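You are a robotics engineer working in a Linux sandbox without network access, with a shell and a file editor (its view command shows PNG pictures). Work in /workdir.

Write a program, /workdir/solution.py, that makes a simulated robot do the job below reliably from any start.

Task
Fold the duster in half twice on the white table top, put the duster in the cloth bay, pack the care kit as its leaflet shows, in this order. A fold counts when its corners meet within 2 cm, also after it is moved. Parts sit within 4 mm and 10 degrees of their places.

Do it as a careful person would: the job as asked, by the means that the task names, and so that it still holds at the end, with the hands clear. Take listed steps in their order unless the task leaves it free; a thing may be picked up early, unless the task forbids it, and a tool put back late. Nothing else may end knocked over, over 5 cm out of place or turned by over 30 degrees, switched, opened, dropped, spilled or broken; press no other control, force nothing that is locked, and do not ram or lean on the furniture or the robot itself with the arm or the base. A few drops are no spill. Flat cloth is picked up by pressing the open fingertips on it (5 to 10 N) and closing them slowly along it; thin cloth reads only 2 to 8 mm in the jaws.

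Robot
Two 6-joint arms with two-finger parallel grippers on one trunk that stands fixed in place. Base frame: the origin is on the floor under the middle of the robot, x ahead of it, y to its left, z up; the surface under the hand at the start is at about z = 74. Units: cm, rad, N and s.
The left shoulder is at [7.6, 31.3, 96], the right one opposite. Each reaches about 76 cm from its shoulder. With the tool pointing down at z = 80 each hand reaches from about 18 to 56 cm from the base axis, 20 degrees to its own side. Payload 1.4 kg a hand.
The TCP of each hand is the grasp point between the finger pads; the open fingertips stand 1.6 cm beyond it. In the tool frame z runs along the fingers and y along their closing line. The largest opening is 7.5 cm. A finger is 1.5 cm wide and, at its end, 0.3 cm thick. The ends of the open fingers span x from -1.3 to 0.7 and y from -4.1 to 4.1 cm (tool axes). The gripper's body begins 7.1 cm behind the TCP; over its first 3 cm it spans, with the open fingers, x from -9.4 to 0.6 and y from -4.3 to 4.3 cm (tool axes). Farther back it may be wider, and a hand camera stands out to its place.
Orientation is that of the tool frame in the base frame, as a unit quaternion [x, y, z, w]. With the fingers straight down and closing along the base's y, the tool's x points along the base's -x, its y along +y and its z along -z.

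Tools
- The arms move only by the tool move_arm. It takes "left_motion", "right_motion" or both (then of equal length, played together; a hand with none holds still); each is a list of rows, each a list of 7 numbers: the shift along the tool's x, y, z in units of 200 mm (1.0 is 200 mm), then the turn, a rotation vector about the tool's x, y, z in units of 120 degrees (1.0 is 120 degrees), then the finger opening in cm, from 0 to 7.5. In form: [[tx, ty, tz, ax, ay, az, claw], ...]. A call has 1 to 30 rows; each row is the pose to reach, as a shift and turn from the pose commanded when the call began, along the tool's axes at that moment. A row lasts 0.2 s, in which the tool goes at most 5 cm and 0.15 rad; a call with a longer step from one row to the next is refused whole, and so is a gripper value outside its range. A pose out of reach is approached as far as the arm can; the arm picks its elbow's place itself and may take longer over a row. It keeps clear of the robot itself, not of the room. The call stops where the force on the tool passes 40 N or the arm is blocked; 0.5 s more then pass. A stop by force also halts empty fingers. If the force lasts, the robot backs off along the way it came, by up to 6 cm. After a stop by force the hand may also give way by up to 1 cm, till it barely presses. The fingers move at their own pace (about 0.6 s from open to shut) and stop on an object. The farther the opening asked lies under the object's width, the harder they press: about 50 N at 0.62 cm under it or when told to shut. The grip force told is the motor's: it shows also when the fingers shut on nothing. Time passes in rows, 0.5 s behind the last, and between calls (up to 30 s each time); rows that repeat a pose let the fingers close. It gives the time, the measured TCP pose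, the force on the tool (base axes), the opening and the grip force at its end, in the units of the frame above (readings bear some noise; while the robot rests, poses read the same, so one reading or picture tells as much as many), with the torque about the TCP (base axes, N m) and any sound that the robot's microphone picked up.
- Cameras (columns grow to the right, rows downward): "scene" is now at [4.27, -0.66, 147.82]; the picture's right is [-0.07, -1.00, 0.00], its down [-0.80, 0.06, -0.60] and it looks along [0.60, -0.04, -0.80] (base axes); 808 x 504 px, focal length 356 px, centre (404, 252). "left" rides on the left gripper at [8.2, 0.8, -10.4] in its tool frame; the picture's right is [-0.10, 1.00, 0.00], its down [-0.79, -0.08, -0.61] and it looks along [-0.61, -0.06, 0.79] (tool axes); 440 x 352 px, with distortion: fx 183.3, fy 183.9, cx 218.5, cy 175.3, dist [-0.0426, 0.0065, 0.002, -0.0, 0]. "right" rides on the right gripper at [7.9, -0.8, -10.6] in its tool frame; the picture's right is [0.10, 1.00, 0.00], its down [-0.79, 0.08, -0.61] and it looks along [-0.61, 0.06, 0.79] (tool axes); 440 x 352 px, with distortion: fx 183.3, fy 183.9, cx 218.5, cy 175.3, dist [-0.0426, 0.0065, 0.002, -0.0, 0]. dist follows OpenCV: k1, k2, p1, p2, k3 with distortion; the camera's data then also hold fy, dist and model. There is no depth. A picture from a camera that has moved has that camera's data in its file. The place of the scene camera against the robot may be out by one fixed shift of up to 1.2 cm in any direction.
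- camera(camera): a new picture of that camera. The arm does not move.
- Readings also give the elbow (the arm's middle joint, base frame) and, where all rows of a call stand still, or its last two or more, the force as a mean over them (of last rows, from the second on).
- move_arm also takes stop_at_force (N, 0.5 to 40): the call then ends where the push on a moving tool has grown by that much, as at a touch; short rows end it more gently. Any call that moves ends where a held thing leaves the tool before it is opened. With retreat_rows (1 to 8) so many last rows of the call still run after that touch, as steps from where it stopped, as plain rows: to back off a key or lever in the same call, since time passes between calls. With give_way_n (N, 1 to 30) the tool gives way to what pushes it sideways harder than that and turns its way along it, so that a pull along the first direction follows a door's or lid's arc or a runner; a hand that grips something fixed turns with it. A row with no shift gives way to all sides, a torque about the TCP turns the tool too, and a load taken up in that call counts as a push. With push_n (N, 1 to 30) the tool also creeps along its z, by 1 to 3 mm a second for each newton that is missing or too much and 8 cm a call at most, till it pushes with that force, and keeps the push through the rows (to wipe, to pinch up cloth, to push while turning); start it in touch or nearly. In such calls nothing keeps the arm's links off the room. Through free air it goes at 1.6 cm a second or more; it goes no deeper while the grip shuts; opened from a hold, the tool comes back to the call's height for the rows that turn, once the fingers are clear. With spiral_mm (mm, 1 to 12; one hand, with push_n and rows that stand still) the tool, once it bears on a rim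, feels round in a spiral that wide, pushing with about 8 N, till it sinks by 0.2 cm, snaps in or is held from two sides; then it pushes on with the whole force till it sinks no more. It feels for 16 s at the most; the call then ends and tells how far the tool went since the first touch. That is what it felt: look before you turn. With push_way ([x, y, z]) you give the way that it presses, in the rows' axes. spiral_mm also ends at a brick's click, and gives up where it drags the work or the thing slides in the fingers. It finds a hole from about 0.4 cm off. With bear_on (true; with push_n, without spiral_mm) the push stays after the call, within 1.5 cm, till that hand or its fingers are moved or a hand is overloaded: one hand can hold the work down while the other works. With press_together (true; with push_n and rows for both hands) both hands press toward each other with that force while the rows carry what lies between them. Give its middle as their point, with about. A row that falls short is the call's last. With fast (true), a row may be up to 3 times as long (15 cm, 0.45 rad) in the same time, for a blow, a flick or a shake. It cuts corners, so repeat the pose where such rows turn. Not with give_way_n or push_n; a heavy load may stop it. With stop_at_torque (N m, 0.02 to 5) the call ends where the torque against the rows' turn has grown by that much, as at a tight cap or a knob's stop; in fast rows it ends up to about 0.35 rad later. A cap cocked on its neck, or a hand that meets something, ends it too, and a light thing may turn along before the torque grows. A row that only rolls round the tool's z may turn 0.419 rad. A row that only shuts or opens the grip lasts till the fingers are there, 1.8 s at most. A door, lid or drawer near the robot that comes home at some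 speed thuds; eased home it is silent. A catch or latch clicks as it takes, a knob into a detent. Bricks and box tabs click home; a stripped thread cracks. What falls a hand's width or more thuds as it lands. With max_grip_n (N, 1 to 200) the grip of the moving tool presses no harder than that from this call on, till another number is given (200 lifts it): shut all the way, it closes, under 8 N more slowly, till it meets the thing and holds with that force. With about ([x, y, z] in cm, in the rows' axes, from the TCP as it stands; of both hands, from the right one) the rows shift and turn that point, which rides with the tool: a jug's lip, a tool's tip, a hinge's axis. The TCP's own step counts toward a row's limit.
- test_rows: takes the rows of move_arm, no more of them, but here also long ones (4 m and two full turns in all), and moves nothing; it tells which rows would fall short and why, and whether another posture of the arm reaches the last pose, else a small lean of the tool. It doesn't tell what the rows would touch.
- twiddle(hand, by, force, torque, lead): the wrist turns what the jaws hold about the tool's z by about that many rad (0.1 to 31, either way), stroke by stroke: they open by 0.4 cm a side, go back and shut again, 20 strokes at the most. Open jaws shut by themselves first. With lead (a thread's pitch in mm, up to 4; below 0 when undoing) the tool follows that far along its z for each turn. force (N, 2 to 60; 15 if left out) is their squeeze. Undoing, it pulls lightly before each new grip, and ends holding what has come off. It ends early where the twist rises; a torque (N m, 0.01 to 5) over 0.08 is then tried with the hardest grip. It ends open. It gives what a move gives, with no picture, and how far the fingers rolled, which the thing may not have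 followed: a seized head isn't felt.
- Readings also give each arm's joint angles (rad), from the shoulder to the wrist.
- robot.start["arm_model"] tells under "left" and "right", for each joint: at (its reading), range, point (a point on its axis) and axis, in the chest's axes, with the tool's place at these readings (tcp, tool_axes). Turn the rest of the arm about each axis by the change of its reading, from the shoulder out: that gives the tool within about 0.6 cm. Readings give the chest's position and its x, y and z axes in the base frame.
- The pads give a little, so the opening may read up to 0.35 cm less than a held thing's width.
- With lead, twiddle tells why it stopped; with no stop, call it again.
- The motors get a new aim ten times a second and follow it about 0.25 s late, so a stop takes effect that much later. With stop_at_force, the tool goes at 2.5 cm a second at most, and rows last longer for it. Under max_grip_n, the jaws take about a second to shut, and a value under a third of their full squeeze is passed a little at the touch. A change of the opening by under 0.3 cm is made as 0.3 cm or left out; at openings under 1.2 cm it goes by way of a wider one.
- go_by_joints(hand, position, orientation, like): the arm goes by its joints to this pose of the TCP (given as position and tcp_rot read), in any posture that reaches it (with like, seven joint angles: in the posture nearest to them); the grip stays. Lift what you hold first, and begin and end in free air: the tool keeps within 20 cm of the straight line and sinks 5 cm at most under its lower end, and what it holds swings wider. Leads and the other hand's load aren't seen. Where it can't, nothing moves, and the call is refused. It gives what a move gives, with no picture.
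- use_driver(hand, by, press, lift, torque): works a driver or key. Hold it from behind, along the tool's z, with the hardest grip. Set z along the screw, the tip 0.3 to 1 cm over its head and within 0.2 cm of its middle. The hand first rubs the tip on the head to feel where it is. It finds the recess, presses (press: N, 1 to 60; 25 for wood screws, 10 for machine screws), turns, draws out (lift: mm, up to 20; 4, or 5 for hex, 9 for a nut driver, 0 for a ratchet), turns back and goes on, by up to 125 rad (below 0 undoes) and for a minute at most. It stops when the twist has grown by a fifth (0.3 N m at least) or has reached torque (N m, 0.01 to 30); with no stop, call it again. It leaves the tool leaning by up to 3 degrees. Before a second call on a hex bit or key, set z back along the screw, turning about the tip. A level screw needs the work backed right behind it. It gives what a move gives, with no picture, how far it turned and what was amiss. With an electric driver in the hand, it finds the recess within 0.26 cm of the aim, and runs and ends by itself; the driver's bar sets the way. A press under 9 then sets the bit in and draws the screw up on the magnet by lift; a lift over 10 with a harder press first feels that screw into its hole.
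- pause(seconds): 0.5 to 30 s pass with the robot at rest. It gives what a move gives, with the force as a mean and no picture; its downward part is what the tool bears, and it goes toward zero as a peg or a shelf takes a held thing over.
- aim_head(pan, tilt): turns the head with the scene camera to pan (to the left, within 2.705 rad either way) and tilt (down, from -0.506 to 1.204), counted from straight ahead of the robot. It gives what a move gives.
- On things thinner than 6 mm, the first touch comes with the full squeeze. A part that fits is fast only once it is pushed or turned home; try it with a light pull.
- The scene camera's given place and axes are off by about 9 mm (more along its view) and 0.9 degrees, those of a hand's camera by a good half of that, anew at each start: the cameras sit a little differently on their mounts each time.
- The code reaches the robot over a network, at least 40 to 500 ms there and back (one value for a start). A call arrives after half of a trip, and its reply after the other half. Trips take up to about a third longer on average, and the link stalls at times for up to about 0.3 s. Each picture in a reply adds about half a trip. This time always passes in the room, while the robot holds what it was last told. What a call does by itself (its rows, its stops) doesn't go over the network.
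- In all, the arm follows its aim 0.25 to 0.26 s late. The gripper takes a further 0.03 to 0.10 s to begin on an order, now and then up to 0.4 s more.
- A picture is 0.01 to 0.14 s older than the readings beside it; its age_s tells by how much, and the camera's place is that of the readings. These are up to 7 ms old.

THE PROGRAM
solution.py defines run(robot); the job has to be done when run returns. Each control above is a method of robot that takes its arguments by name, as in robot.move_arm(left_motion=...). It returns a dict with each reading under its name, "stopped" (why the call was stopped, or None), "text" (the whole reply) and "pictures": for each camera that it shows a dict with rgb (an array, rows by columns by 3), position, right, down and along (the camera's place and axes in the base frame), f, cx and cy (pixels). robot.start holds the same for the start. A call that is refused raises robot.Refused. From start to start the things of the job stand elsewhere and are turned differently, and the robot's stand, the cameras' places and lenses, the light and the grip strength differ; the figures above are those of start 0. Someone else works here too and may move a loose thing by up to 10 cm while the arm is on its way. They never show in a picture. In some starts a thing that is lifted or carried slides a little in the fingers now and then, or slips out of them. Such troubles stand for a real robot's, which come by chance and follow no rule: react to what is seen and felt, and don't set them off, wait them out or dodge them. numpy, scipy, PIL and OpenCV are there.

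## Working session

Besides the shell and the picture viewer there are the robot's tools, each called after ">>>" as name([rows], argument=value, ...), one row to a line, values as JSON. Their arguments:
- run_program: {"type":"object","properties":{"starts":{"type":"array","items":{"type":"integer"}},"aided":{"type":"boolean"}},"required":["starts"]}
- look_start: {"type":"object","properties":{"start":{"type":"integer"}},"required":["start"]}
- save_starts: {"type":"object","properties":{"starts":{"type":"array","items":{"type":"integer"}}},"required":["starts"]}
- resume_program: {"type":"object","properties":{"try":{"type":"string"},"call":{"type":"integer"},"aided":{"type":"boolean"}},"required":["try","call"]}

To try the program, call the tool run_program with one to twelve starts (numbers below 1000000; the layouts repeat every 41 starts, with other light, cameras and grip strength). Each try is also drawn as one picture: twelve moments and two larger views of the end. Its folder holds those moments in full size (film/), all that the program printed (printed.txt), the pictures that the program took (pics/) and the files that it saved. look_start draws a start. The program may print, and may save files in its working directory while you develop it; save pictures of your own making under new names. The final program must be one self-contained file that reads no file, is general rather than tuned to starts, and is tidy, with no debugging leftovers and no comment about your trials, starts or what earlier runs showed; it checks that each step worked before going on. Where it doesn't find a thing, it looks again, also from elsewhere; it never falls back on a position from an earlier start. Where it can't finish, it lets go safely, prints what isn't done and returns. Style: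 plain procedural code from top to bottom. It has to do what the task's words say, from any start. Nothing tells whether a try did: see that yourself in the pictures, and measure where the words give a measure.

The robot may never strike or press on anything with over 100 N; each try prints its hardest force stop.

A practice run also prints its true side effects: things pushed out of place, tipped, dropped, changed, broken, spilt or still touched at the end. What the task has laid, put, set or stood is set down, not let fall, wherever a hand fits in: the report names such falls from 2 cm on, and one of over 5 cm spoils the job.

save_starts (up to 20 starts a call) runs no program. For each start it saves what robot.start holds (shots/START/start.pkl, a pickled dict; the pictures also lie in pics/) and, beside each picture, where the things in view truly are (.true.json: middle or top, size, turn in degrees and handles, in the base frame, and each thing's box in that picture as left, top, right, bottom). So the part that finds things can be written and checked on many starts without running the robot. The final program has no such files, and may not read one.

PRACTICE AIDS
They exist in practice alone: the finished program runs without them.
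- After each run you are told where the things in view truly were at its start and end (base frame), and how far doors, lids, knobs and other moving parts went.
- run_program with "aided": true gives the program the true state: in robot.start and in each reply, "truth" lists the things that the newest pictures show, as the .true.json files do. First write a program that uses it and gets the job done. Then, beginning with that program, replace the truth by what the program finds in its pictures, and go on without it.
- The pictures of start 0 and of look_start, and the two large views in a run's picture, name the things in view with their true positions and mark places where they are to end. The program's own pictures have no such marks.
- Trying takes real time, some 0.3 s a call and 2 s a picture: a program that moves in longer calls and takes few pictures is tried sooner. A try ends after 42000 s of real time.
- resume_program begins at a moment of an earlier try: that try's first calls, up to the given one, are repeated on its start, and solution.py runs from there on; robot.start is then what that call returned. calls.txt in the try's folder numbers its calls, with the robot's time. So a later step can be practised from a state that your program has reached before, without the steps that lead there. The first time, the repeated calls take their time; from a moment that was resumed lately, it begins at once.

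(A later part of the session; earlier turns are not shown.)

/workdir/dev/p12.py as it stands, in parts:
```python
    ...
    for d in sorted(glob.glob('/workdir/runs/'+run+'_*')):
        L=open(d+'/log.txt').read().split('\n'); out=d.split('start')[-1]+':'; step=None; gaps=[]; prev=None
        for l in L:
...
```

```bash
cd /workdir/dev; sed -n 1,340p d_parts.py
```

```text
# ---------------------------------------------------------------- what stands where

SEEN = 0.3


def find_table(view):
    """The middle of the table top: its outline is tried round about the caddy and the duster."""
    spots = grid(S["caddy"][0][:2] + [0, 18], S["caddy"][0][:2] + [26, 46], 0.5)
    return best_pose(TABLE, [view], spots, TABLE_Z, [np.eye(3)])[1][0][:2]


def block(low, high):
    """An obstacle (pose, half sizes, is round) that is square to the base frame."""
    low, high = np.array(low, float), np.array(high, float)
    return ((low + high) / 2, np.eye(3)), (high - low) / 2, False


def obstacles(without=()):
    """Everything that a hand has to keep off, by name."""
    x, y = S["table"]
    things = {name: (pose, PARTS[name]["size"] / 2, PARTS[name]["round"]) for name, pose in S["parts"].items()}
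    things["caddy"] = (raised(S["caddy"], 1.55), np.append(CADDY_HALF, 1.55), False)
    things["bay"] = (chain(S["caddy"], (np.array([BAY_X, 0, 2.0]), np.eye(3))), np.array([11.0, 11.0, 2.0]), False)
    things["plate"] = block((-20, -PLATE[1], 78), PLATE - [0.5, 0, 0.5])
    things["leaflet"] = block((x + 8, y - 54, 70), (x + 34, y + 1, 101))
    things["next table"] = block((0, y + 61, 70), (x + 40, y + 120, 78))
    if S["duster"] is not None:
        things["duster"] = S["duster"]
    return {name: thing for name, thing in things.items() if name not in without}


def distances(points, thing):
    (p, R), half, is_round = thing
    q = (points - p) @ R
    over = np.abs(q) - half
    if is_round:
        over = np.stack([np.hypot(q[..., 0], q[..., 1]) - half[0], over[..., 2]], -1)
    return np.linalg.norm(np.maximum(over, 0), axis=-1) + np.minimum(over.max(-1), 0)


def clearance(points, things):
    return min(float(distances(points, thing).min()) for thing in things.values())


def hand_points(opening):
    """Points on the fingers, the gripper's body and its camera, in tool axes."""
    body = [[-4.4 + 5 * math.cos(a), 5 * math.sin(a), z] for a in np.arange(10) * math.pi / 5
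            for z in (-7.1, -10.0, -14.0, -18.0)]
    rail = [[x, y, -7.1] for x in (0.6, -2.0, -4.5, -7.0) for y in np.linspace(-7, 7, 7)]
    camera = [[8.6 + x, y, -11.4 + z] for x in (-1.7, 1.7) for y in (-2.2, 0, 2.2) for z in (-1.7, 1.7)]
    return np.vstack([finger_points(opening, 1), finger_points(opening, -1), body, rail, camera, [[4.0, 0, -11.0]]])


def placed(points, pose):
    return pose[0] + points @ pose[1].T


def table_spots(step, border):
    x, y = S["table"]
    return grid((max(x - 34 + border, 17), y - 59 + border), (x + 34 - border, y + 59 - border), step)


def is_upright(pose):
    return pose[1][2, 2] > 0.95


def search_part(name, views, near=None, stands=False):
    """Looks for the part in these pictures wherever nothing else is known to be. Gives its support and pose."""
    spots = table_spots(0.5, 1.5)
    if near is not None:
        spots = spots[np.linalg.norm(spots - near[:2], axis=1) < 6]
    places = np.column_stack([spots, np.full(len(spots), TABLE_Z + 1)])
    things = obstacles((name, "duster", "plate", "caddy", "bay"))
    free = np.min([distances(places, thing) - 2 * (key == "leaflet") for key, thing in things.items()], 0) > 0.3
    x, y, _ = ((places - S["caddy"][0]) @ S["caddy"][1]).T
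    on_caddy = (np.abs(x) < CADDY_HALF[0]) & (np.abs(y) < CADDY_HALF[1])
    levels = [(TABLE_Z, ~on_caddy)]
    if not stands:
        levels += [(TABLE_Z + FOAM_Z, on_caddy & (x < BAY_X - BAY_HALF)), (TABLE_Z + 0.9, on_caddy & (x > BAY_X - BAY_HALF))]
    found = [(0.0, None)]
    for level, there in levels:
        for fallen in (False,) if stands else (False, True):
            if (free & there).any():
                score, pose = find_part(name, views, spots[free & there], level, fallen)
                found.append((score - 0.04 * fallen - 0.1 * (level > TABLE_Z), pose))
    print("search", name, len(views), *["%.2f %s" % (a, b[0].round(1)) for a, b in found if b and a > 0.2], S["truth"].get(TN[name], {}).get("centre"))  # DEV
    return max(found, key=lambda pair: pair[0])


def overviews(spot, hand=None):
    """Two pictures of the spot by a hand's camera, from well above everything and from either side."""
    hand, views = hand or ("left" if spot[1] > -5 else "right"), []
    park(other_hand(hand))
    for side in (-0.4, 0.4):
        reach = np.clip(norm(spot[:2] - BASE[hand][:2]) - 4, 24, 42)
        p = at(BASE[hand][:2] + reach * heading(bearing(hand, spot) - side / 2), 93.0)
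        p[0] = max(p[0], 27.0)
        here = S["aim"][hand]
        travel({hand: [with_room(hand, raised(here, max(0.0, 93 - here[0][2]))),
                       (p, tool(bearing(hand, spot) + side, 0.1 if reach > 30 else -0.1))]})
        views.append(look(hand))
    return views


def locate(name):
    """Finds a part that is not where it was thought to be: from the head, then from close by with a hand's camera."""
    last = S["parts"].pop(name, None)
    park("left", "right")
    views = [look("scene")]
    middle = at(S["table"] + [-10, 25], TABLE_Z)
    spots = [None, S.pop("lost at", middle if last is None else last[0]), middle, middle - [0, 35, 0],
             middle + [-14, 12, 0], S["caddy"][0], middle + [22, 10, 0]]
    for spot in spots:
        if spot is not None:
            views += overviews(spot)
        score, pose = search_part(name, views)
        if score > 0.25:
            close = overviews(pose[0])
            score, pose = search_part(name, views[:1] + close, pose[0])
            if score > 0.42:
                S["parts"][name] = pose
                return
            views += close
    raise Failed(f"the part '{name}' is not to be found")


def check_parts():
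    """Looks whether the loose parts still stand where they were, and finds those again that have been moved."""
    view = look("scene")
    for name, (p, R) in list(S["parts"].items()):
        places = np.column_stack([grid(p[:2] - 1.2, p[:2] + 1.2, 0.3), np.full(81, p[2])])
        score = float(support(PARTS[name], [view], places, R).max())
        before, at_the_time = S["shown"].get(name, (0.0, p))
        S["shown"][name] = (score, p)
        if name not in S["packed"] and score < 0.4 * before and norm(p - at_the_time) < 0.5:
            print("moved?", name, score, before)  # DEV
            del S["shown"][name]
            locate(name)


# ---------------------------------------------------------------- planning a part's move

GRIP_HEIGHT = {"pot": 5.2, "tin": 4.65, "bottle": 6.2, "cork": 6.0, **{stick: 5.7 for stick in STICKS}}


def grasp_of(name, pitch, crosswise):
    """The tool's pose in the part's frame, and how wide the part is between the fingers.
    At full stretch only the fingertips take it."""
    size, R = PARTS[name]["size"], tool(math.pi / 2 * crosswise, pitch)
    short = 0.22 * size[crosswise] * (pitch > 1.0)
    pad = at(-short * heading(math.pi / 2 * crosswise), GRIP_HEIGHT[name] - 1.0 - size[2] / 2)
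    return (pad - R @ [-0.3, 0, 1.0], R), size[1 - crosswise]


def variants(name, pose):
    """The poses in which the part looks the same."""
    count = 24 if PARTS[name]["round"] else 2 if name == "cork" else 4
    ends = [pose] if PARTS[name]["round"] or is_upright(pose) else [pose, (pose[0], pose[1] @ rot([math.pi, 0, 0]))]
    return [turned(end, 2 * math.pi * k / count) for end in ends for k in range(count)]


def tool_on(pose, grasp):
    """The tool's pose for this grasp of a part at pose, with the fingertips kept off the table."""
    held_at = chain(pose, grasp)
    return raised(held_at, max(0.0, TABLE_Z + 0.35 - placed(finger_points(2, 1), held_at)[:, 2].min()))


def behind_plate(held_at, point):
    """Whether the robot's plate hides the point from the camera of a hand at this pose."""
    eye = placed(np.array([8.0, 0, -10.5]), held_at)
    x, y, _ = eye + (point - eye) * (eye[2] - PLATE[2]) / (eye[2] - point[2])
    return eye[2] > PLATE[2] and x < PLATE[0] + 1.2 and abs(y) < PLATE[1]


def easiest(hand, options, grasp, opening, things, limit=math.inf):
    """Of (cost, part's pose) options the cheapest at which the hand can hold the part, clear of everything."""
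    ranked = []
    for cost, pose in options:
        held_at = tool_on(pose, grasp)
        q = motor_joints(hand, *held_at)
        spare = min((q - LOW).min(), (HIGH - q).min())
        if spare > 0.04 and abs(held_at[1][2, 1]) < 0.15:
            ranked.append((cost + 0.25 * abs(q[5]) + 0.3 * abs(q[4]) + 2 * max(0.0, 0.3 - spare), pose, held_at))
    best, points = None, hand_points(opening)
    for cost, pose, held_at in sorted(ranked, key=lambda entry: entry[0]):
        if cost >= limit:
            break
        cloud = placed(points, held_at)
        room = min(clearance(cloud, things), cloud[:, 2].min() - TABLE_Z + 0.5)
        cost += 0.8 * max(0.0, 1.5 - room)
        cost += 0.4 * behind_plate(held_at, pose[0] - 2 * UP)
        if room > 0.3 and cost < limit and has_room(hand, held_at):
            best, limit = (cost, pose), cost
    return best


def plan_move(hand, name, goals, pitches, without=()):
    """The best way for a hand to take the part and set it at one of the (cost, pose) goals, or None."""
    things, best = obstacles((name, "duster", *without)), None
    starts = [(0.0, pose) for pose in variants(name, S["parts"][name])]
    if PARTS[name]["round"] and is_upright(starts[0][1]):
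        starts.append((0.0, (starts[0][1][0], rot([0, 0, bearing(hand, starts[0][1][0])]))))
    for pitch in sorted(np.radians(pitches), key=abs):
        for crosswise in (0, 1) if name == "cork" else (0,):
            grasp, width = grasp_of(name, pitch, crosswise)
            limit = (best["cost"] if best else math.inf) - abs(pitch)
            start = easiest(hand, starts, grasp, min(width + 2.0, OPEN), things, limit)
            goal = start and easiest(hand, goals, grasp, width + 0.8, things, limit - start[0])
            if goal:
                best = {"hand": hand, "name": name, "cost": abs(pitch) + start[0] + goal[0], "grasp": grasp,
                        "width": width, "start": start[1], "goal": goal[1], "pitch": pitch}
    return best


def standing_places(name, hand, wanted, allowed):
    """(cost, pose) for standing the part on free table at one of the allowed spots, cheaper near wanted."""
    spots = table_spots(2.0, 5.5)
    spots = spots[allowed(spots) & (spots[:, 0] > 27) & (np.linalg.norm(spots - BASE[hand][:2], axis=1) < 56)]
    places = np.column_stack([spots, np.full(len(spots), TABLE_Z + 2)])
    room = np.min([distances(places, thing) for thing in obstacles((name,)).values()], 0) - PARTS[name]["size"][0] / 2
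    costs = np.where(room > 2.5, 0.06 * np.linalg.norm(spots - wanted, axis=1) + 0.3 * np.maximum(0, 6 - room), np.inf)
    order = [i for i in np.argsort(costs) if np.isfinite(costs[i])]
    z = TABLE_Z + PARTS[name]["size"][2] / 2
    return [(costs[i], (at(spots[i], z), rot([0, 0, bearing(hand, spots[i]) + turn])))
            for i in order[:10] + order[10::12] for turn in (0, 0.75, -0.75, math.pi / 2, -math.pi / 2)]


# ---------------------------------------------------------------- moving a part

def way_over(hand, goal, load=None):
    """The hand's way to goal: empty over the top of everything, with a load (its points) as low as is safe."""
    points, things = hand_points(S["grip"][hand]), obstacles()
    points = points if load is None else np.vstack([points, load])
    ends = (S["aim"][hand], goal)
    for level in np.arange(TABLE_Z + (13 if load is None else 2.5), TABLE_Z + 15, 1.5):
        way = [raised(pose, max(0.0, level - placed(points, pose)[:, 2].min())) for pose in ends]
        way[1:1] = [(at([30, pose[0][1]], pose[0][2]), pose[1]) for pose in way
                    if pose[0][0] < 29 and abs(pose[0][1]) < 48 and norm(goal[0][:2] - ends[0][0][:2]) > 6]
        frames = frames_along({hand: way}, 2.0)[len(frames_along({hand: way[:1]}, 2.0)):]
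        if all(clearance(placed(points, frame[hand][:2]), things) > 1.4 for frame in frames):
            break
    return [raised(ends[0], 1.0), with_room(hand, way[0]), *way[1:-1], with_room(hand, way[-1]), goal]


def go_over(hand, goal, load=None):
    return travel({hand: way_over(hand, goal, load)})


def settle(hand, goal, step=2.0):
    """Moves to goal and takes up once what the soft joints leave between the command and the pose."""
    whole = straight(hand, *goal, step=step)
    behind = goal[0] - S["pose"][hand][0]
    if whole and 0.12 < norm(behind) < 1.0:
        whole = straight(hand, goal[0] + behind, goal[1])
    return whole


def closer_look(name, view, pose, radius):
    """The part's pose in a hand's picture if it still rests the same way near pose, or is hidden there; else None."""
    shape = PARTS[name]
    if behind_plate(view["tool"], pose[0]):
        return pose
    turns = [0.0] if shape["round"] and is_upright(pose) else np.arange(-0.3, 0.31, 0.15)
    score, found = best_pose(shape, [view], grid(pose[0][:2] - radius, pose[0][:2] + radius, 0.2), pose[0][2],
                             [rot([0, 0, turn]) @ pose[1] for turn in turns], shaded=True)
    keep(view, name + "_look", shapes=[(shape, found)] if found else [])  # DEV
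    print("look", name, "%.2f" % score, found and found[0] - pose[0], S["truth"].get(TN[name], {}).get("centre"))  # DEV
    return found if score > SEEN else None


def take(plan):
    """Grips the part as planned. Gives its pose in the tool's frame, or None if it was not there or not gripped."""
    hand, name, grasp, pose = plan["hand"], plan["name"], plan["grasp"], plan["start"]
    S["grip"][hand] = min(plan["width"] + 2.0, OPEN)
    top = placed(PARTS[name]["edges"][0], pose)[:, 2].max()
    above = top + 1.0 - placed(finger_points(2, 1), tool_on(pose, grasp))[:, 2].min()
    if not go_over(hand, raised(tool_on(pose, grasp), above)):
        return None
    for radius, height in ((1.6, above), (0.6, 0.0)):
        seen = closer_look(name, look(hand), pose, radius)
        if seen is None:
            straight(hand, *raised(S["aim"][hand], above - height))
            return None
        pose = S["parts"][name] = seen
        goal = tool_on(pose, grasp)
        if height and norm(goal[0][:2] - S["pose"][hand][0][:2]) > 0.3:
            straight(hand, *raised(goal, height))
        if (height or norm(goal[0] - S["pose"][hand][0]) > 0.15) and not settle(hand, goal):
            straight(hand, *raised(S["aim"][hand], above))
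            return None
    set_grip([hand], [plan["width"] + 0.8, plan["width"] + 0.3, 0.0, 0.0])
    st(hand, "gripped")  # DEV
    if not holds(plan):
        let_go_of(plan)
        return None
    view = look(hand)
    return in_hand(plan, view, centred(name, chain(inverse(view["tool"]), pose)))


def centred(name, held):
    """The part's pose in the tool's frame once the pads have centred and squared it."""
    p, R = held
    closing = R[1] * [1, 1, 0] if PARTS[name]["round"] else np.round(R[1])
    return p * [1, 0, 1], rot(np.cross(R @ unit(closing), [0, 1, 0])) @ R


def holds(plan):
    return abs(gap(plan["hand"]) - plan["width"]) < 0.7


def let_go_of(plan, by=1.6):
    """Opens the fingers and lifts them clear of the part."""
    hand = plan["hand"]
    set_grip([hand], [min(plan["width"] + extra, OPEN) for extra in (0.3, by, by)])
    travel({hand: [raised(S["aim"][hand], 4.0 if plan["name"] != "bottle" else 8.0)]}, step=2.0)


def in_hand(plan, view, held):
    """The part's pose in the tool's frame as this picture shows it; it can slide or swing between the pads."""
    shape, down = PARTS[plan["name"]], -view["tool"][1][2] * [1, 0, 1]
    views = [dict(unhidden(view, placed(held[0], view["tool"])), pose=S["fix"][plan["hand"]]["mount"])]
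    slides = np.array([down * slide + [x, 0, 0] for x, slide in grid((-0.15, 0.0), (0.15, 1.8), 0.15)])
    best = (float(support(shape, views, held[0][None], held[1], shaded=True)[0]) + 0.08, held)
    for swing in (0.0, -0.06, 0.06, -0.13, 0.13, -0.22, 0.22):
        p, R = chain((TIP / 2, rot([0, swing, 0])), (held[0] - TIP / 2, held[1]))
        scores = support(shape, views, p + slides, R, shaded=True) - 0.1 * np.linalg.norm(slides, axis=1)
        p, R = fit_pose(shape, views, (p + slides[scores.argmax()], R), [0.06, 0.02, 0.1, 0, 0.02, 0.005], (2, 1.5))
        score = support(shape, views, p[None], R, shaded=True)[0] - 0.12 * norm(p - held[0]) - 0.6 * abs(swing)
        best = max(best, (float(score), (p, R)), key=lambda pair: pair[0])
    print("in hand", "%.2f" % best[0], held[0], best[1][0] - held[0], np.degrees(rotvec(best[1][1] @ held[1].T)))  # DEV
    return best[1]


def carry(plan, held, goal):
    """Carries the part till it is at the pose goal. Tells whether it is still in the hand."""
    hand, name = plan["hand"], plan["name"]
    S["parts"].pop(name, None)
    load = placed(PARTS[name]["edges"][0][::4], held)
```

```bash
cd /workdir/dev; sed -n 341,670p d_parts.py
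```

```text
    for _ in range(2):
        if go_over(hand, chain(goal, inverse(held)), load) and holds(plan):
            return True
        if not holds(plan):
            break
    S["lost at"] = S["pose"][hand][0]
    return False


def stand(plan, held):
    """Carries the part to its goal on the table and sets it down."""
    hand, name, goal = plan["hand"], plan["name"], plan["goal"]
    if not carry(plan, held, raised(goal, 2.0)):
        return False
    held = in_hand(plan, look(hand), held)
    travel({hand: [chain(raised(goal, height), inverse(held)) for height in (1.0, 0.4, 0.0, -0.3)]}, step=1.0)
    st(hand, "stood")  # DEV
    S["parts"][name] = (at(chain(S["pose"][hand], held)[0], goal[0][2]), goal[1])
    let_go_of(plan)
    return True


def shift_part(hand, name, wanted, allowed):
    """Stands the part elsewhere, first moving a part that is in the way. Tells whether there was a way to try."""
    pitches = (-45, -30, -15, 0, 10, 20, 30, 40, 48, 53, 57, 58.5, 63)
    goals = standing_places(name, hand, wanted, allowed)
    plan = plan_move(hand, name, goals, pitches)
    loose = [other for other in S["parts"] if other != name and other not in S["packed"]]
    unhindered = plan or plan_move(hand, name, goals, pitches, loose)
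    if plan is None and unhindered:
        cloud, spot = placed(hand_points(OPEN), tool_on(unhindered["start"], unhindered["grasp"])), S["parts"][name][0]
        for other in sorted(loose, key=lambda other: distances(cloud, obstacles()[other]).min())[:3]:
            goals = standing_places(other, hand, S["table"] + [-15, 48], lambda spots: (
                np.linalg.norm(spots[:, None] - cloud[::8, :2], axis=2).min(1) > 8) & (spots[:, 1] > spot[1]))
            plan = plan or plan_move(hand, other, goals, pitches)
    if plan is None:
        return False
    if hand == "left" and S["aim"]["right"][0][1] > -25 or hand == "right" and S["aim"]["left"][0][1] < 45:
        park(other_hand(hand))
    print("shift", hand, plan["name"], "pitch %.0f cost %.2f" % (np.degrees(plan["pitch"]), plan["cost"]), plan["start"][0], plan["goal"][0])  # DEV
    held = take(plan)
    if held is None or not stand(plan, held):
        put_back(plan, held) if held is not None and holds(plan) else locate(plan["name"])
    return True


# ---------------------------------------------------------------- packing

POCKET_PITCHES = (0, 5, 10, 15, 20, -8, -15)
LAST_BIT = 1.05


def pocket_pose(name):
    x, y = ROUND_POCKETS[name][:2] if name in ROUND_POCKETS else (FRONT_ROW_X, S["stick pockets"].get(name, 0.0))
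    seat = np.array([x, y, FLOOR_Z + PARTS[name]["size"][2] / 2])
    return chain(S["caddy"], (seat, rot([0, 0, math.pi / 2])))


def pocket_goals(name):
    """The part's poses in its pocket; for want of room it may be let go to slide down the last bit by itself."""
    return [(0.5 * short, raised(pose, short)) for pose in variants(name, pocket_pose(name))
            for short in ((0.0, LAST_BIT) if name in STICKS else (0.0,))]


def pockets_in_reach(shift):
    """Whether, with the caddy shifted so, the right hand could set each part in next to the earlier ones."""
    actual = {key: S[key] for key in ("caddy", "parts")}
    S.update(caddy=(S["caddy"][0] + at(shift, 0), S["caddy"][1]), parts={})
    for name in PARTS:
        grasps = (grasp_of(name, pitch, crosswise) for pitch in np.radians(POCKET_PITCHES)
                  for crosswise in ((0, 1) if name == "cork" else (0,)))
        if not any(easiest("right", pocket_goals(name), grasp, width + 0.8, obstacles()) for grasp, width in grasps):
            print("pocket out of reach", name, shift)  # DEV
            break
        S["parts"][name] = pocket_pose(name)
    all_in = len(S["parts"]) == len(PARTS)
    S.update(actual)
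    return all_in


def locate_caddy():
    """Finds the caddy anew; the packed parts have gone along with it."""
    park("right")
    views = [look("scene")]
    score, pose = find_caddy(views)
    if score < SEEN or norm(pose[0] - S["caddy"][0]) > 0.5:
        spot = (S["caddy"] if score < SEEN else pose)[0]
        score, pose = find_caddy(views + overviews(spot, "right"))
        if score < SEEN:
            raise Failed("the caddy is not to be found")
        S["caddy"] = pose
        S["parts"].update({name: pocket_pose(name) for name in S["packed"]})
    print("caddy", score, pose[0], np.degrees(rotvec(pose[1])[2]), S["truth"].get("care kit caddy", {}).get("centre"))  # DEV


def push_caddy(wall, towards, yaw, pitch, distance):
    """Pushes on a point of the caddy's wall with both open fingertips; wall, towards and yaw are in its frame."""
    R, way = S["caddy"][1] @ tool(yaw, pitch), S["caddy"][1] @ at(heading(towards), 0)
    fingers = finger_points(OPEN, 1)[:16] @ R.T
    touch = placed(at(wall, 1.4), S["caddy"]) - way * (fingers @ way).max() - UP * fingers[:, 2].min()
    S["grip"]["right"] = OPEN
    if go_over("right", (touch - 1.2 * way + UP * 4, R)):
        straight("right", touch - 1.2 * way, step=1.5)
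        straight("right", touch + way * distance, step=0.6)
        behind = float((S["aim"]["right"][0] - S["pose"]["right"][0]) @ way)
        straight("right", touch + way * (distance + min(behind + 0.2, 2.2)), step=0.4, rest=1)
        st("right", "pushed")  # DEV
        straight("right", S["pose"]["right"][0] - 1.3 * way, step=1.0)
    locate_caddy()


def slide_caddy_sideways(y):
    for _ in range(3):
        by = y - S["caddy"][0][1]
        if abs(by) > 1.2:
            side = math.copysign(1, by)
            push_caddy((0, -side * CADDY_HALF[1]), side * math.pi / 2, -math.pi / 2, 0.0 if by > 0 else 0.6, abs(by))


def bring_pockets_in_reach():
    """Where the front pockets lie too close to the robot, pushes the empty caddy a little way off."""
    shifts = [(0, 0), (1.5, 0), (3, 0)] + [(3, -aside) for aside in (2.5, 5, 7.5, 10, 12.5)]
    ahead, aside = next((shift for shift in shifts if pockets_in_reach(np.array(shift) - [0.7, 0])), shifts[-1])
    print("shift caddy", ahead, aside)  # DEV
    slide_caddy_sideways(S["caddy"][0][1] + aside)
    if ahead:
        push_caddy((BAY_X + BAY_HALF, 0), 0.0, 0.0, 0.6, ahead)


def read_labels(views):
    """Which stick belongs in which pocket, from the colours of the labels in front of the pockets."""
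    spots = placed(np.array([[LABEL_X, y, FOAM_Z] for y in STICK_POCKETS_Y]), S["caddy"])
    votes = np.zeros((4, 4))
    for view in views:
        pixels = project(view, spots)
        votes += [sample(likeness(view, stick), pixels) * sample(view["free"], pixels, 0) for stick in STICKS]
    print("labels", votes)  # DEV
    return {STICKS[i]: STICK_POCKETS_Y[j] for i, j in zip(*linear_sum_assignment(-votes))}


def leaving_out(view, clouds):
    """The same picture without what these clouds of points cover."""
    covered = np.zeros_like(view["free"])
    for points in clouds:
        ahead = points[(points - view["pose"][0]) @ view["pose"][1][:, 2] > 1.0]
        if len(ahead):
            cv2.fillPoly(covered, [cv2.convexHull(np.int32(project(view, ahead) + 0.5))], 1)
    return dict(view, free=view["free"] * (1 - cv2.dilate(covered, np.ones((7, 7), np.uint8))))


def above_foam(name):
    return upper_part(PARTS[name], FOAM_Z - FLOOR_Z - PARTS[name]["size"][2] / 2 - 0.1)


def packed_clouds():
    return [placed(above_foam(name)["edges"][0], S["parts"][name]) for name in S["packed"]]


def unhidden(view, point):
    """The same picture without the packed parts that stand nearer to the camera than this point."""
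    eye = view["pose"][0][:2]
    return leaving_out(view, [cloud for cloud in packed_clouds() if norm(cloud.mean(0)[:2] - eye) < norm(point[:2] - eye) - 1])


def caddy_from(view):
    """The caddy's pose as this close picture shows it, or None if it is no longer there."""
    pose = fit_pose(CADDY, [view], S["caddy"], [0.5, 0.5, 0.2, 0.004, 0.004, 0.015], (7, 4, 2, 1.5))
    score = support(CADDY, [view], pose[0][None], pose[1], shaded=True)[0]
    print("caddy_from %.2f" % score)  # DEV
    return pose if score > 0.2 else None


def height_in_pocket(name, view):
    """How far above its seat the picture shows the part in its pocket, or None if it is not there."""
    view = unhidden(view, pocket_pose(name)[0])
    p, R = chain(caddy_from(leaving_out(view, packed_clouds())) or S["caddy"], chain(inverse(S["caddy"]), pocket_pose(name)))
    heights = np.arange(-0.3, 3.0, 0.15)
    scores = np.max([support(above_foam(name), [view], p + [x, y, 0] + heights[:, None] * UP, R, shaded=True)
                     for x, y in grid((-0.1, -0.1), (0.1, 0.1), 0.1)], 0) - 0.05 * np.maximum(heights - 0.3, 0)
    print("in pocket", name, "%.2f at %.2f" % (scores.max(), heights[scores.argmax()]), "low %.2f" % scores[:6].max())  # DEV
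    keep(view, name + "_in", shapes=[(above_foam(name), (p + heights[scores.argmax()] * UP, R))])  # DEV
    return heights[scores.argmax()] if scores.max() > 0.15 else None


# The way of a part's lowest corner into the pocket's corner: two shifts, the height over the foam, the share of tilt.
ENTRY = [(-0.25, -0.25, 0.7, 1), (-0.25, -0.25, 0.3, 1), (-0.25, -0.25, 0.0, 1), (-0.25, -0.25, -0.3, 1), (-0.25, -0.25, -0.5, 1),
         (0.0, -0.25, -0.55, 1), (0.3, -0.25, -0.55, 1), (0.6, -0.2, -0.55, 1), (0.45, 0.1, -0.6, 1),
         (0.35, 0.4, -0.6, 1), (0.3, 0.65, -0.65, 1), (0.3, 0.45, -0.8, 0.9), (0.3, 0.3, -1.0, 0.7),
         (0.2, 0.2, -1.2, 0.45), (0.1, 0.1, -1.4, 0.2), (0, 0, -1.6, 0), (0, 0, -1.6, 0)]


def entry_way(name, goal, lean):
    """The part's poses on the way into the pocket: tilted towards lean, its low corner is guided by the walls."""
    size = PARTS[name]["size"]
    corner = at(lean * size[:2] * (0.35 if PARTS[name]["round"] else 0.5), -size[2] / 2)
    tilt = np.cross(UP, at(lean * np.maximum(0.28 / size[:2], 0.05), 0))
    return [chain(goal, (corner + at(lean * [a, b], FOAM_Z - FLOOR_Z + height) - rot(tilt * share) @ corner,
                         rot(tilt * share))) for a, b, height, share in ENTRY]


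def leans_for(plan, held, goal):
    """The sides towards which the hand has room to tilt the part, the best first."""
    hand, things, ranked = plan["hand"], obstacles((plan["name"],)), []
    for lean in np.array([(1, 1), (-1, -1), (1, -1), (-1, 1)]):
        way = [chain(pose, inverse(held)) for pose in entry_way(plan["name"], goal, lean)[::3]]
        room = min(clearance(placed(hand_points(plan["width"]), pose), things) for pose in way)
        if room > 0.2 and min(margin(hand, *pose) for pose in way) > 0.02 and accepted({hand: way[1:4]}):
            ranked.append((-min(room, 1.0), len(ranked), lean))
    print("leans", ranked)  # DEV
    return [lean for _, _, lean in sorted(ranked)] or [np.zeros(2)]


def line_up(plan, held, seat, lean):
    """Brings the part to the start of its way in by the hand's camera. Gives the tool's way and the part's hold."""
    hand, name = plan["hand"], plan["name"]
    held = in_hand(plan, look(hand), held)
    for _ in range(4):
        view = look(hand)
        caddy = caddy_from(leaving_out(view, packed_clouds() + [placed(PARTS[name]["edges"][0], chain(view["tool"], held))]))
        if caddy is None:
            return None, held
        way = [chain(pose, inverse(held)) for pose in entry_way(name, chain(caddy, seat), lean)]
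        off = np.append(way[0][0] - view["tool"][0], rotvec(way[0][1] @ view["tool"][1].T))
        keep(view, name + "_servo", shapes=[(CADDY, caddy), (PARTS[name], chain(view["tool"], held))], k=2)  # DEV
        T = S["truth"]  # DEV
        if TN[name] in T and "care kit caddy" in T:  # DEV
            print("servo", name, off[:3], np.degrees(off[3:]), "caddy", caddy[0] - S["caddy"][0], "err", np.array(T[TN[name]]["centre"]) - T["care kit caddy"]["centre"] + [0, 0, 1.7] - chain(view["tool"], held)[0] + caddy[0], T["care kit caddy"]["centre"])  # DEV
        if norm(off[:3] * [1, 1, 0.5]) < 0.18 and norm(off[3:]) < 0.025:
            break
        straight(hand, *nudged(S["aim"][hand], off))
    return way, held


def insert(plan, held):
    """Carries the part over its pocket and sets it in. Tells whether it is in; if not, it may still be held."""
    hand, name, depth = plan["hand"], plan["name"], FOAM_Z - FLOOR_Z
    goal = (pocket_pose(name)[0], plan["goal"][1])
    seat, rest = chain(inverse(S["caddy"]), goal), LAST_BIT - (plan["goal"][0] - goal[0])[2]
    if not carry(plan, held, raised(goal, depth + 1.6)):
        return False
    for lean in (leans_for(plan, held, goal) * 6)[:6]:
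        way, held = line_up(plan, held, seat, lean)
        if way is None:
            break
        lag = 0.5 * (S["aim"][hand][0] - S["pose"][hand][0])
        play(rows_through([{hand: (p + lag, R, 0.0)} for p, R in way[1:]]))
        above = S["pose"][hand][0][2] - way[-1][0][2]
        st(hand, "entered %s %.2f" % (lean, above))  # DEV
        if holds(plan) and above < 0.7:
            if rest > 0.5:
                straight(hand, *raised(S["aim"][hand], -rest - 0.45), step=0.5, rest=1)
                st(hand, "home %.2f" % (S["pose"][hand][0][2] - way[-1][0][2] + rest))  # DEV
            let_go_of(plan, 0.9)
            return True
        if not holds(plan):
            S["lost at"] = S["pose"][hand][0]
            break
        straight(hand, *raised(way[-1], 3.2))
    return False


def put_back(plan, held):
    """Stands a part that could not be brought to its goal on free table."""
    hand, name = plan["hand"], plan["name"]
    goals = standing_places(name, hand, S["pose"][hand][0][:2], lambda spots: spots[:, 1] > S["caddy"][0][1])
    choice = easiest(hand, goals, plan["grasp"], plan["width"] + 0.8, obstacles((name,)))
    if choice is None or not stand(dict(plan, goal=choice[1]), held):
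        if holds(plan):
            raise Failed(f"there is no way to set the part '{name}' down")
        locate(name)


def handy(spots):
    """Which of these spots the right hand reaches with its fingers straight down."""
    return (np.linalg.norm(spots - BASE["right"][:2], axis=1) < 46) & (spots[:, 1] > S["caddy"][0][1])


def pack(name):
    """Gets the part into its pocket; the left hand first passes it over where the right one cannot reach it."""
    relay = np.array([max(30.0, S["table"][0] - 27), -8.0])
    for _ in range(10):
        park("left")
        if S["aim"]["right"][0][1] > S["caddy"][0][1] + 12:
            park("right")
        check_parts()
        plan = plan_move("right", name, pocket_goals(name), POCKET_PITCHES)
        if plan is None:
            hands = ("left", "right") if S["parts"][name][0][1] > 3 else ("right", "left")
            if not any(shift_part(hand, name, relay - [0, 8 * (hand == "right")], handy) for hand in hands):
                locate(name)
            continue
        print("insert", name, "pitch %.0f cost %.2f" % (np.degrees(plan["pitch"]), plan["cost"]), plan["start"][0], np.degrees(angle_of(-chain(plan["goal"], plan["grasp"])[1][:, 0])).round(), plan["goal"][0][2] - pocket_pose(name)[0][2])  # DEV
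        held = take(plan)
        if held is not None and insert(plan, held):
            height = height_in_pocket(name, look("right"))
            if height is None:
                heights = [height_in_pocket(name, view) for view in overviews(pocket_pose(name)[0], "right")]
                height = min((height for height in heights if height is not None), default=None)
            S["parts"][name] = raised(pocket_pose(name), height or 0.0)
            if height is not None and height < 0.7:
                S["parts"][name] = pocket_pose(name)
                S["packed"].append(name)
                return
            if height is None:
                locate(name)
        elif held is not None and holds(plan):
            put_back(plan, held)
            locate_caddy()
        else:
            locate(name)
    raise Failed(f"the part '{name}' is not in its pocket")


def survey_things(views):
    """Finds the caddy, the table and the parts in the survey's pictures."""
    views = [studied(view) for view in views]
    score, S["caddy"] = find_caddy([view for view in views if view["name"] != "left"])
    if score < SEEN:
        raise Failed("the caddy is not to be found")
    S.update(table=find_table(views[0]), parts={}, packed=[], shown={}, duster=None)
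    S["stick pockets"] = read_labels([view for view in views if view["name"] == "right"])
    print("caddy", score, S["caddy"][0], "table", S["table"], S["stick pockets"])  # DEV
    for name in PARTS:
        score, pose = search_part(name, [view for view in views if view["name"] != "right"], stands=True)
        if score > SEEN:
            S["parts"][name] = pose
        if score < 0.45:
            locate(name)
```

```bash
cd /workdir/runs; grep -H -E " (STRIP|far |RELEASED|IRONED|SMOOTHED|PACKET|BAY|GOT |WALL|SCOOP)" 07[5-9]*/log.txt 08*/log.txt | sed -E 's/\/log.txt//; s/far \{.*\}/far/; s/\(\[\[.*//; s/moved.*//' | grep -v "IRONED right" | cut -c1-130 | tail -110
```

```text
080_start3: 278.1    PLAY None ['left hand out of reach, approached as far as the arm can: row 1 (row 1: the arm would meet the ot
080_start3: 294.9    PLAY None ['left hand out of reach, approached as far as the arm can: row 23 (row 23: the arm would meet the 
080_start5: 247.5    PLAY None ['left hand out of reach, approached as far as the arm can: row 6 (row 6: the arm would meet the ot
080_start5: 547.6 STRIP 0.031429765818950184 (-0.6 -0.7 1.8) (-1.6 0.6 2.1)
080_start5: 575.0 STRIP 0.03078491881169043 (-0.6 -0.7 1.8) (-1.6 0.6 2.1)
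080_start5: 612.4 far (-0.6 -1.6 2.2) (-9.4 -0.8 6.8) (-9.6 -1.5 5.8) max 11.6
080_start5: 620.5 RELEASED (-0.3 -0.3 1.2) (-2.2 1.5 1.3) (-3.1 0.4 0.9) max 3.2
080_start5: 646.6 PACKET (-0.3 -0.2 1.2) (-1.9 1.8 1.3) (-3.0 0.8 0.9) max 3.2
080_start5: 676.7 GOT (-0.1 0.0 0.9) (-1.3 1.8 0.9) (-2.5 1.1 0.8) max 2.9
080_start5: 685.7 WALL (-0.3 -0.0 5.8) (-0.1 1.5 5.3) (-1.5 1.8 4.6) max 2.5
080_start5: 701.1 BAY (0.2 0.0 1.0) (-0.4 1.1 1.1) (-2.4 1.1 1.0) max 2.8
080_start8: 815.2    PLAY None ['right hand out of reach, approached as far as the arm can: row 20 (row 20: the arm would meet the
080_start8: 815.9    PLAY None ['left hand out of reach, approached as far as the arm can: row 1 (row 1: the arm would meet the ot
080_start8: 833.7    PLAY None ['left hand out of reach, approached as far as the arm can: row 19 (row 19: the arm would meet the 
080_start8: 849.2    PLAY None ['right hand out of reach, approached as far as the arm can: row 20 (row 20: the arm would meet the
080_start8: 850.0    PLAY None ['left hand out of reach, approached as far as the arm can: row 1 (row 1: the arm would meet the ot
080_start8: 851.0    PLAY None ['left hand out of reach, approached as far as the arm can: row 2 (row 2: the arm would meet the ot
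080_start8: 866.3    PLAY None ['left hand out of reach, approached as far as the arm can: row 19 (row 19: the arm would meet the 
081_start19: 476.5 IRONED left (-1.9 -1.6 1.7) (-0.3 -0.4 0.5) 
081_start19: 480.7    PLAY None ['left hand out of reach, approached as far as the arm can: row 17 (row 17: the arm would meet the
081_start19: 513.1    PLAY None ['right hand out of reach, approached as far as the arm can: row 3 (row 3: joint 6 at its end (1 i
081_start19: 546.0 STRIP -0.07948683642337695 (-2.0 -1.7 1.7) (-0.1 -0.3 0.4)
081_start19: 574.5 SCOOP 0.17 0.21 10.10836391981502 
081_start19: 582.2 far (0.5 0.5 0.6) (-6.3 -4.9 7.3) (-10.7 -13.5 0.1) max 17.9
081_start19: 589.3 RELEASED (0.8 0.1 0.7) (-4.7 -3.8 2.7) (-9.6 -10.5 1.2) max 14.9
081_start19: 602.5 IRONED left (0.7 -0.1 0.6) (-12.1 -5.5 2.2) (-18.4 -6.1 0.1) max 20.0 
082_start1: 465.6    PLAY None ['left hand out of reach, approached as far as the arm can: row 25 (row 25: joint 6 at its end (1 i
082_start1: 468.5 IRONED left (0.0 -0.4 1.3) (0.3 0.1 0.1) 
082_start1: 508.6 STRIP -0.3356155553134208 (-0.2 -0.4 1.3) (0.4 0.0 0.1)
082_start1: 547.7 SCOOP 0.3 0.33 9.556095902471363 
082_start1: 556.6 far (0.0 0.2 0.2) (-9.9 -1.8 8.1) (-10.0 -1.2 7.3) max 12.9
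082_start1: 565.4 RELEASED (-0.1 0.2 0.1) (-0.4 -0.8 0.2) (-3.5 -1.0 2.0) max 4.1
082_start1: 581.4 IRONED left (-0.0 0.2 0.1) (0.0 -0.2 0.3) (-1.8 1.1 0.2) max 2.2 
082_start1: 605.9 PACKET (0.0 0.2 0.1) (-0.0 -0.2 0.3) (-1.6 1.3 0.2) max 2.2
082_start1: 648.6 GOT (0.0 0.2 0.1) (0.2 -0.0 0.2) (-1.4 1.3 0.2) max 2.1
082_start1: 658.0 WALL (-0.1 0.3 3.1) (0.1 0.0 3.2) (-1.3 1.5 3.1) max 2.1
082_start1: 674.0 BAY (0.1 0.1 0.6) (0.4 -0.2 0.6) (-0.7 1.1 1.6) max 2.0
082_start1: 796.1    PLAY None ["right hand out of reach, approached as far as the arm can: row 17 (row 17: the arm would meet the
082_start1: 797.3    PLAY None ["right hand out of reach, approached as far as the arm can: row 1 (row 1: the arm would meet the r
082_start1: 798.3    PLAY None ["right hand out of reach, approached as far as the arm can: row 1 (row 1: the arm would meet the r
082_start1: 799.3    PLAY None ["right hand out of reach, approached as far as the arm can: row 1 (row 1: the arm would meet the r
082_start12: 550.5    PLAY None ["left hand out of reach, approached as far as the arm can: row 10 (row 10: the arm would meet the
082_start12: 551.7    PLAY None ["left hand out of reach, approached as far as the arm can: row 1 (row 1: the arm would meet the r
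082_start12: 552.9    PLAY None ["left hand out of reach, approached as far as the arm can: row 1 (row 1: the arm would meet the r
082_start13: 622.6 IRONED left (-6.2 8.4 1.6) (-0.7 10.0 0.1) 
082_start14: 478.3    PLAY None ['right hand out of reach, approached as far as the arm can: row 24 (row 24: joint 6 at its end (1
082_start14: 480.7 IRONED left (0.6 -0.5 0.5) (-0.3 -0.4 0.7) 
082_start15: 406.2 IRONED left (1.9 -0.3 0.0) (-0.9 -0.9 0.0) 
082_start15: 443.1 STRIP -0.3698466295428089 (1.8 -0.2 0.0) (-1.0 -0.9 0.0)
082_start15: 471.3 SCOOP 0.15 0.25 10.92420192397955 
082_start15: 479.2 far (0.5 -3.7 0.1) (-14.3 -5.0 2.8) (-8.7 -1.8 6.2) max 15.4
082_start15: 486.5 RELEASED (1.2 -3.5 0.1) (-7.6 -7.2 0.4) (0.3 -4.0 2.1) max 10.5
082_start15: 500.5 IRONED left (-0.1 -3.6 0.1) (-9.5 -4.4 0.3) (-0.6 -4.0 1.8) max 10.5 
082_start16: 523.3 IRONED left (-3.3 6.3 1.2) (10.7 11.5 1.0) 
082_start2: 584.8 IRONED left (-0.8 -0.5 1.9) (2.2 0.8 0.6) 
082_start2: 621.3 STRIP -0.32815524215178105 (-0.9 -0.3 1.9) (2.2 0.9 0.5)
082_start2: 650.9 SCOOP 0.21 0.22 missed 
082_start2: 663.8 STRIP -0.3198983775081006 (-0.7 -2.7 1.6) (2.3 0.9 0.5)
082_start2: 698.8 SCOOP 0.27 0.28 7.0429376513593756 
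082_start2: 706.4 far (-0.7 2.3 0.7) (-9.2 1.2 8.6) (-9.9 0.9 5.6) max 12.6
082_start2: 713.6 RELEASED (-0.7 2.3 0.5) (-1.1 0.1 0.3) (-3.4 -0.1 3.7) max 5.0
082_start2: 727.6 IRONED left (-0.7 2.3 0.4) (-1.0 0.5 0.2) (-2.7 1.8 2.2) max 3.8 
082_start2: 748.7 PACKET (-0.5 2.4 0.4) (-0.9 0.5 0.2) (-2.6 1.9 2.2) max 3.8
082_start2: 782.3 GOT (-0.4 2.3 0.3) (-0.6 0.6 0.2) (-2.6 3.0 2.0) max 4.4
082_start2: 790.9 WALL (0.3 2.2 2.0) (0.3 1.3 2.1) (-1.2 3.9 3.6) max 4.6
082_start2: 805.5 BAY (-0.4 2.1 1.4) (-0.4 2.2 2.3) (-2.7 3.6 0.9) max 4.5
082_start4: 709.4 IRONED left (-0.3 -0.5 0.7) (0.9 0.7 0.6) 
082_start4: 748.3 STRIP -0.35283342439300114 (-0.4 -0.5 0.7) (1.1 0.8 0.5)
082_start4: 792.4 SCOOP 0.24 0.16 10.149049769653002 
082_start4: 800.8 far (-1.6 1.6 0.5) (-10.5 -4.1 7.8) (-10.6 -3.4 7.4) max 13.7
082_start4: 809.2 RELEASED (-2.1 1.2 0.1) (-0.9 -1.4 1.4) (-2.0 -1.0 0.6) max 3.1
082_start4: 818.3 IRONED left (-2.1 1.1 0.1) (-0.9 -1.5 1.3) (-2.0 -1.0 0.7) max 3.1 
082_start4: 840.2 PACKET (-1.6 1.8 0.1) (-1.4 -1.1 1.3) (-2.2 -0.2 0.7) max 3.1
082_start4: 874.1 GOT (-1.7 1.6 0.1) (-1.4 -1.4 1.4) (-2.3 -0.6 0.5) max 3.3
082_start4: 883.5 WALL (-1.3 2.2 4.3) (-0.5 -1.0 4.3) (-1.7 1.0 4.3) max 3.3
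082_start4: 898.9 BAY (-1.3 1.1 0.5) (0.3 -1.4 0.7) (-1.8 -0.1 0.9) max 3.0
082_start6: 421.9    PLAY None ['right hand out of reach, approached as far as the arm can: row 23 (row 23: joint 6 at its end (1 
082_start6: 424.8 IRONED left (0.1 -0.2 0.4) (0.3 0.1 0.5) 
082_start6: 670.8    PLAY None ["left hand out of reach, approached as far as the arm can: row 17 (row 17: the arm would meet the 
082_start6: 671.8    PLAY None ["left hand out of reach, approached as far as the arm can: row 1 (row 1: the arm would meet the ro
082_start6: 672.8    PLAY None ["left hand out of reach, approached as far as the arm can: row 1 (row 1: the arm would meet the ro
082_start6: 673.7    PLAY None ["left hand out of reach, approached as far as the arm can: row 1 (row 1: the arm would meet the ro
082_start7: 468.8    PLAY None ['right hand out of reach, approached as far as the arm can: row 24 (row 24: joint 6 at its end (1 
082_start7: 471.7 IRONED left (0.2 -0.3 0.0) (0.0 -0.3 0.0) 
082_start7: 507.9 STRIP -0.31387444028039546 (0.3 -0.1 0.0) (-0.1 -0.4 0.0)
082_start7: 538.8 SCOOP 0.17 0.23 10.30306808438415 
082_start7: 546.6 far (0.4 0.0 0.8) (-8.6 -0.6 7.5) (-8.4 -2.8 8.8) max 12.2
082_start7: 553.8 RELEASED (0.5 0.1 0.6) (-0.0 -2.0 0.9) (2.3 -2.1 0.1) max 3.1
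082_start7: 568.0 IRONED left (0.5 -0.1 0.6) (-0.9 -1.7 0.8) (1.3 -2.3 0.1) max 2.6 
082_start7: 589.4 PACKET (0.5 -0.1 0.6) (-0.8 -1.7 0.8) (1.4 -2.2 0.1) max 2.6
082_start7: 618.6 GOT (0.6 -0.1 0.6) (-0.6 -1.4 0.6) (1.5 -2.2 0.1) max 2.7
082_start7: 628.3 WALL (-0.2 -0.4 0.6) (-0.4 -1.3 4.6) (0.7 -2.5 1.7) max 4.1
082_start7: 642.6 BAY (0.7 -0.3 1.3) (-1.0 -1.5 1.1) (0.9 -2.4 0.5) max 2.6
082_start7: 780.3    PLAY None ['left hand out of reach, approached as far as the arm can: row 5 (row 5: the arm would meet the ot
082_start7: 781.1    PLAY None ['left hand out of reach, approached as far as the arm can: row 1 (row 1: the arm would meet the ot
082_start7: 781.9    PLAY None ['left hand out of reach, approached as far as the arm can: row 1 (row 1: the arm would meet the ot
084_start7: 539.1 SCOOP 0.92 0.3 11.24821313794839 
084_start7: 546.7 far (-0.2 0.1 0.1) (-19.6 -8.9 0.2) (-10.1 0.9 7.3) max 21.5
084_start7: 554.4 RELEASED (-0.7 0.3 0.4) (-13.1 -10.3 1.4) (1.2 -1.8 1.0) max 16.7
084_start7: 573.7 SMOOTHED [0.99 0.11] (-0.7 0.2 0.4) (-12.8 -11.2 1.1) (1.3 -1.9 1.0) max 17.1
084_start7: 585.7 SMOOTHED [-0.11  0.99] (-0.7 0.2 0.4) (-13.4 -10.6 1.2) (1.1 -1.9 1.0) max 17.1
084_start7: 595.9 SMOOTHED [0.62 0.78] (-0.7 0.2 0.4) (-12.9 -11.7 0.9) (1.2 -1.7 1.1) max 17.4
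084_start7: 610.1 PACKET (-0.6 0.3 0.4) (-15.2 -8.5 0.9) (0.8 -2.0 1.1) max 17.4
085_start1: 545.1 SCOOP 1.12 0.4 10.674396432432335 
085_start1: 553.9 far (0.1 0.2 0.2) (-9.2 -1.5 7.9) (-18.6 -7.7 5.4) max 21.0
085_start1: 562.9 RELEASED (0.3 0.0 0.1) (0.2 0.9 1.7) (-6.1 -1.3 0.3) max 6.8
085_start1: 584.1 SMOOTHED [0.98 0.18] (0.3 0.0 0.2) (0.7 1.0 0.6) (-6.1 -1.2 0.3) max 7.2
085_start1: 597.2 SMOOTHED [-0.18  0.98] (0.3 0.0 0.1) (0.8 1.2 0.5) (-6.4 -0.9 0.3) max 7.5
085_start1: 608.5 SMOOTHED [0.57 0.82] (0.4 0.0 0.1) (0.9 1.2 0.1) (-5.9 -1.3 0.3) max 7.3
085_start1: 622.4 PACKET (0.4 -0.1 0.1) (1.3 0.7 0.1) (-6.0 1.0 0.3) max 7.3
```

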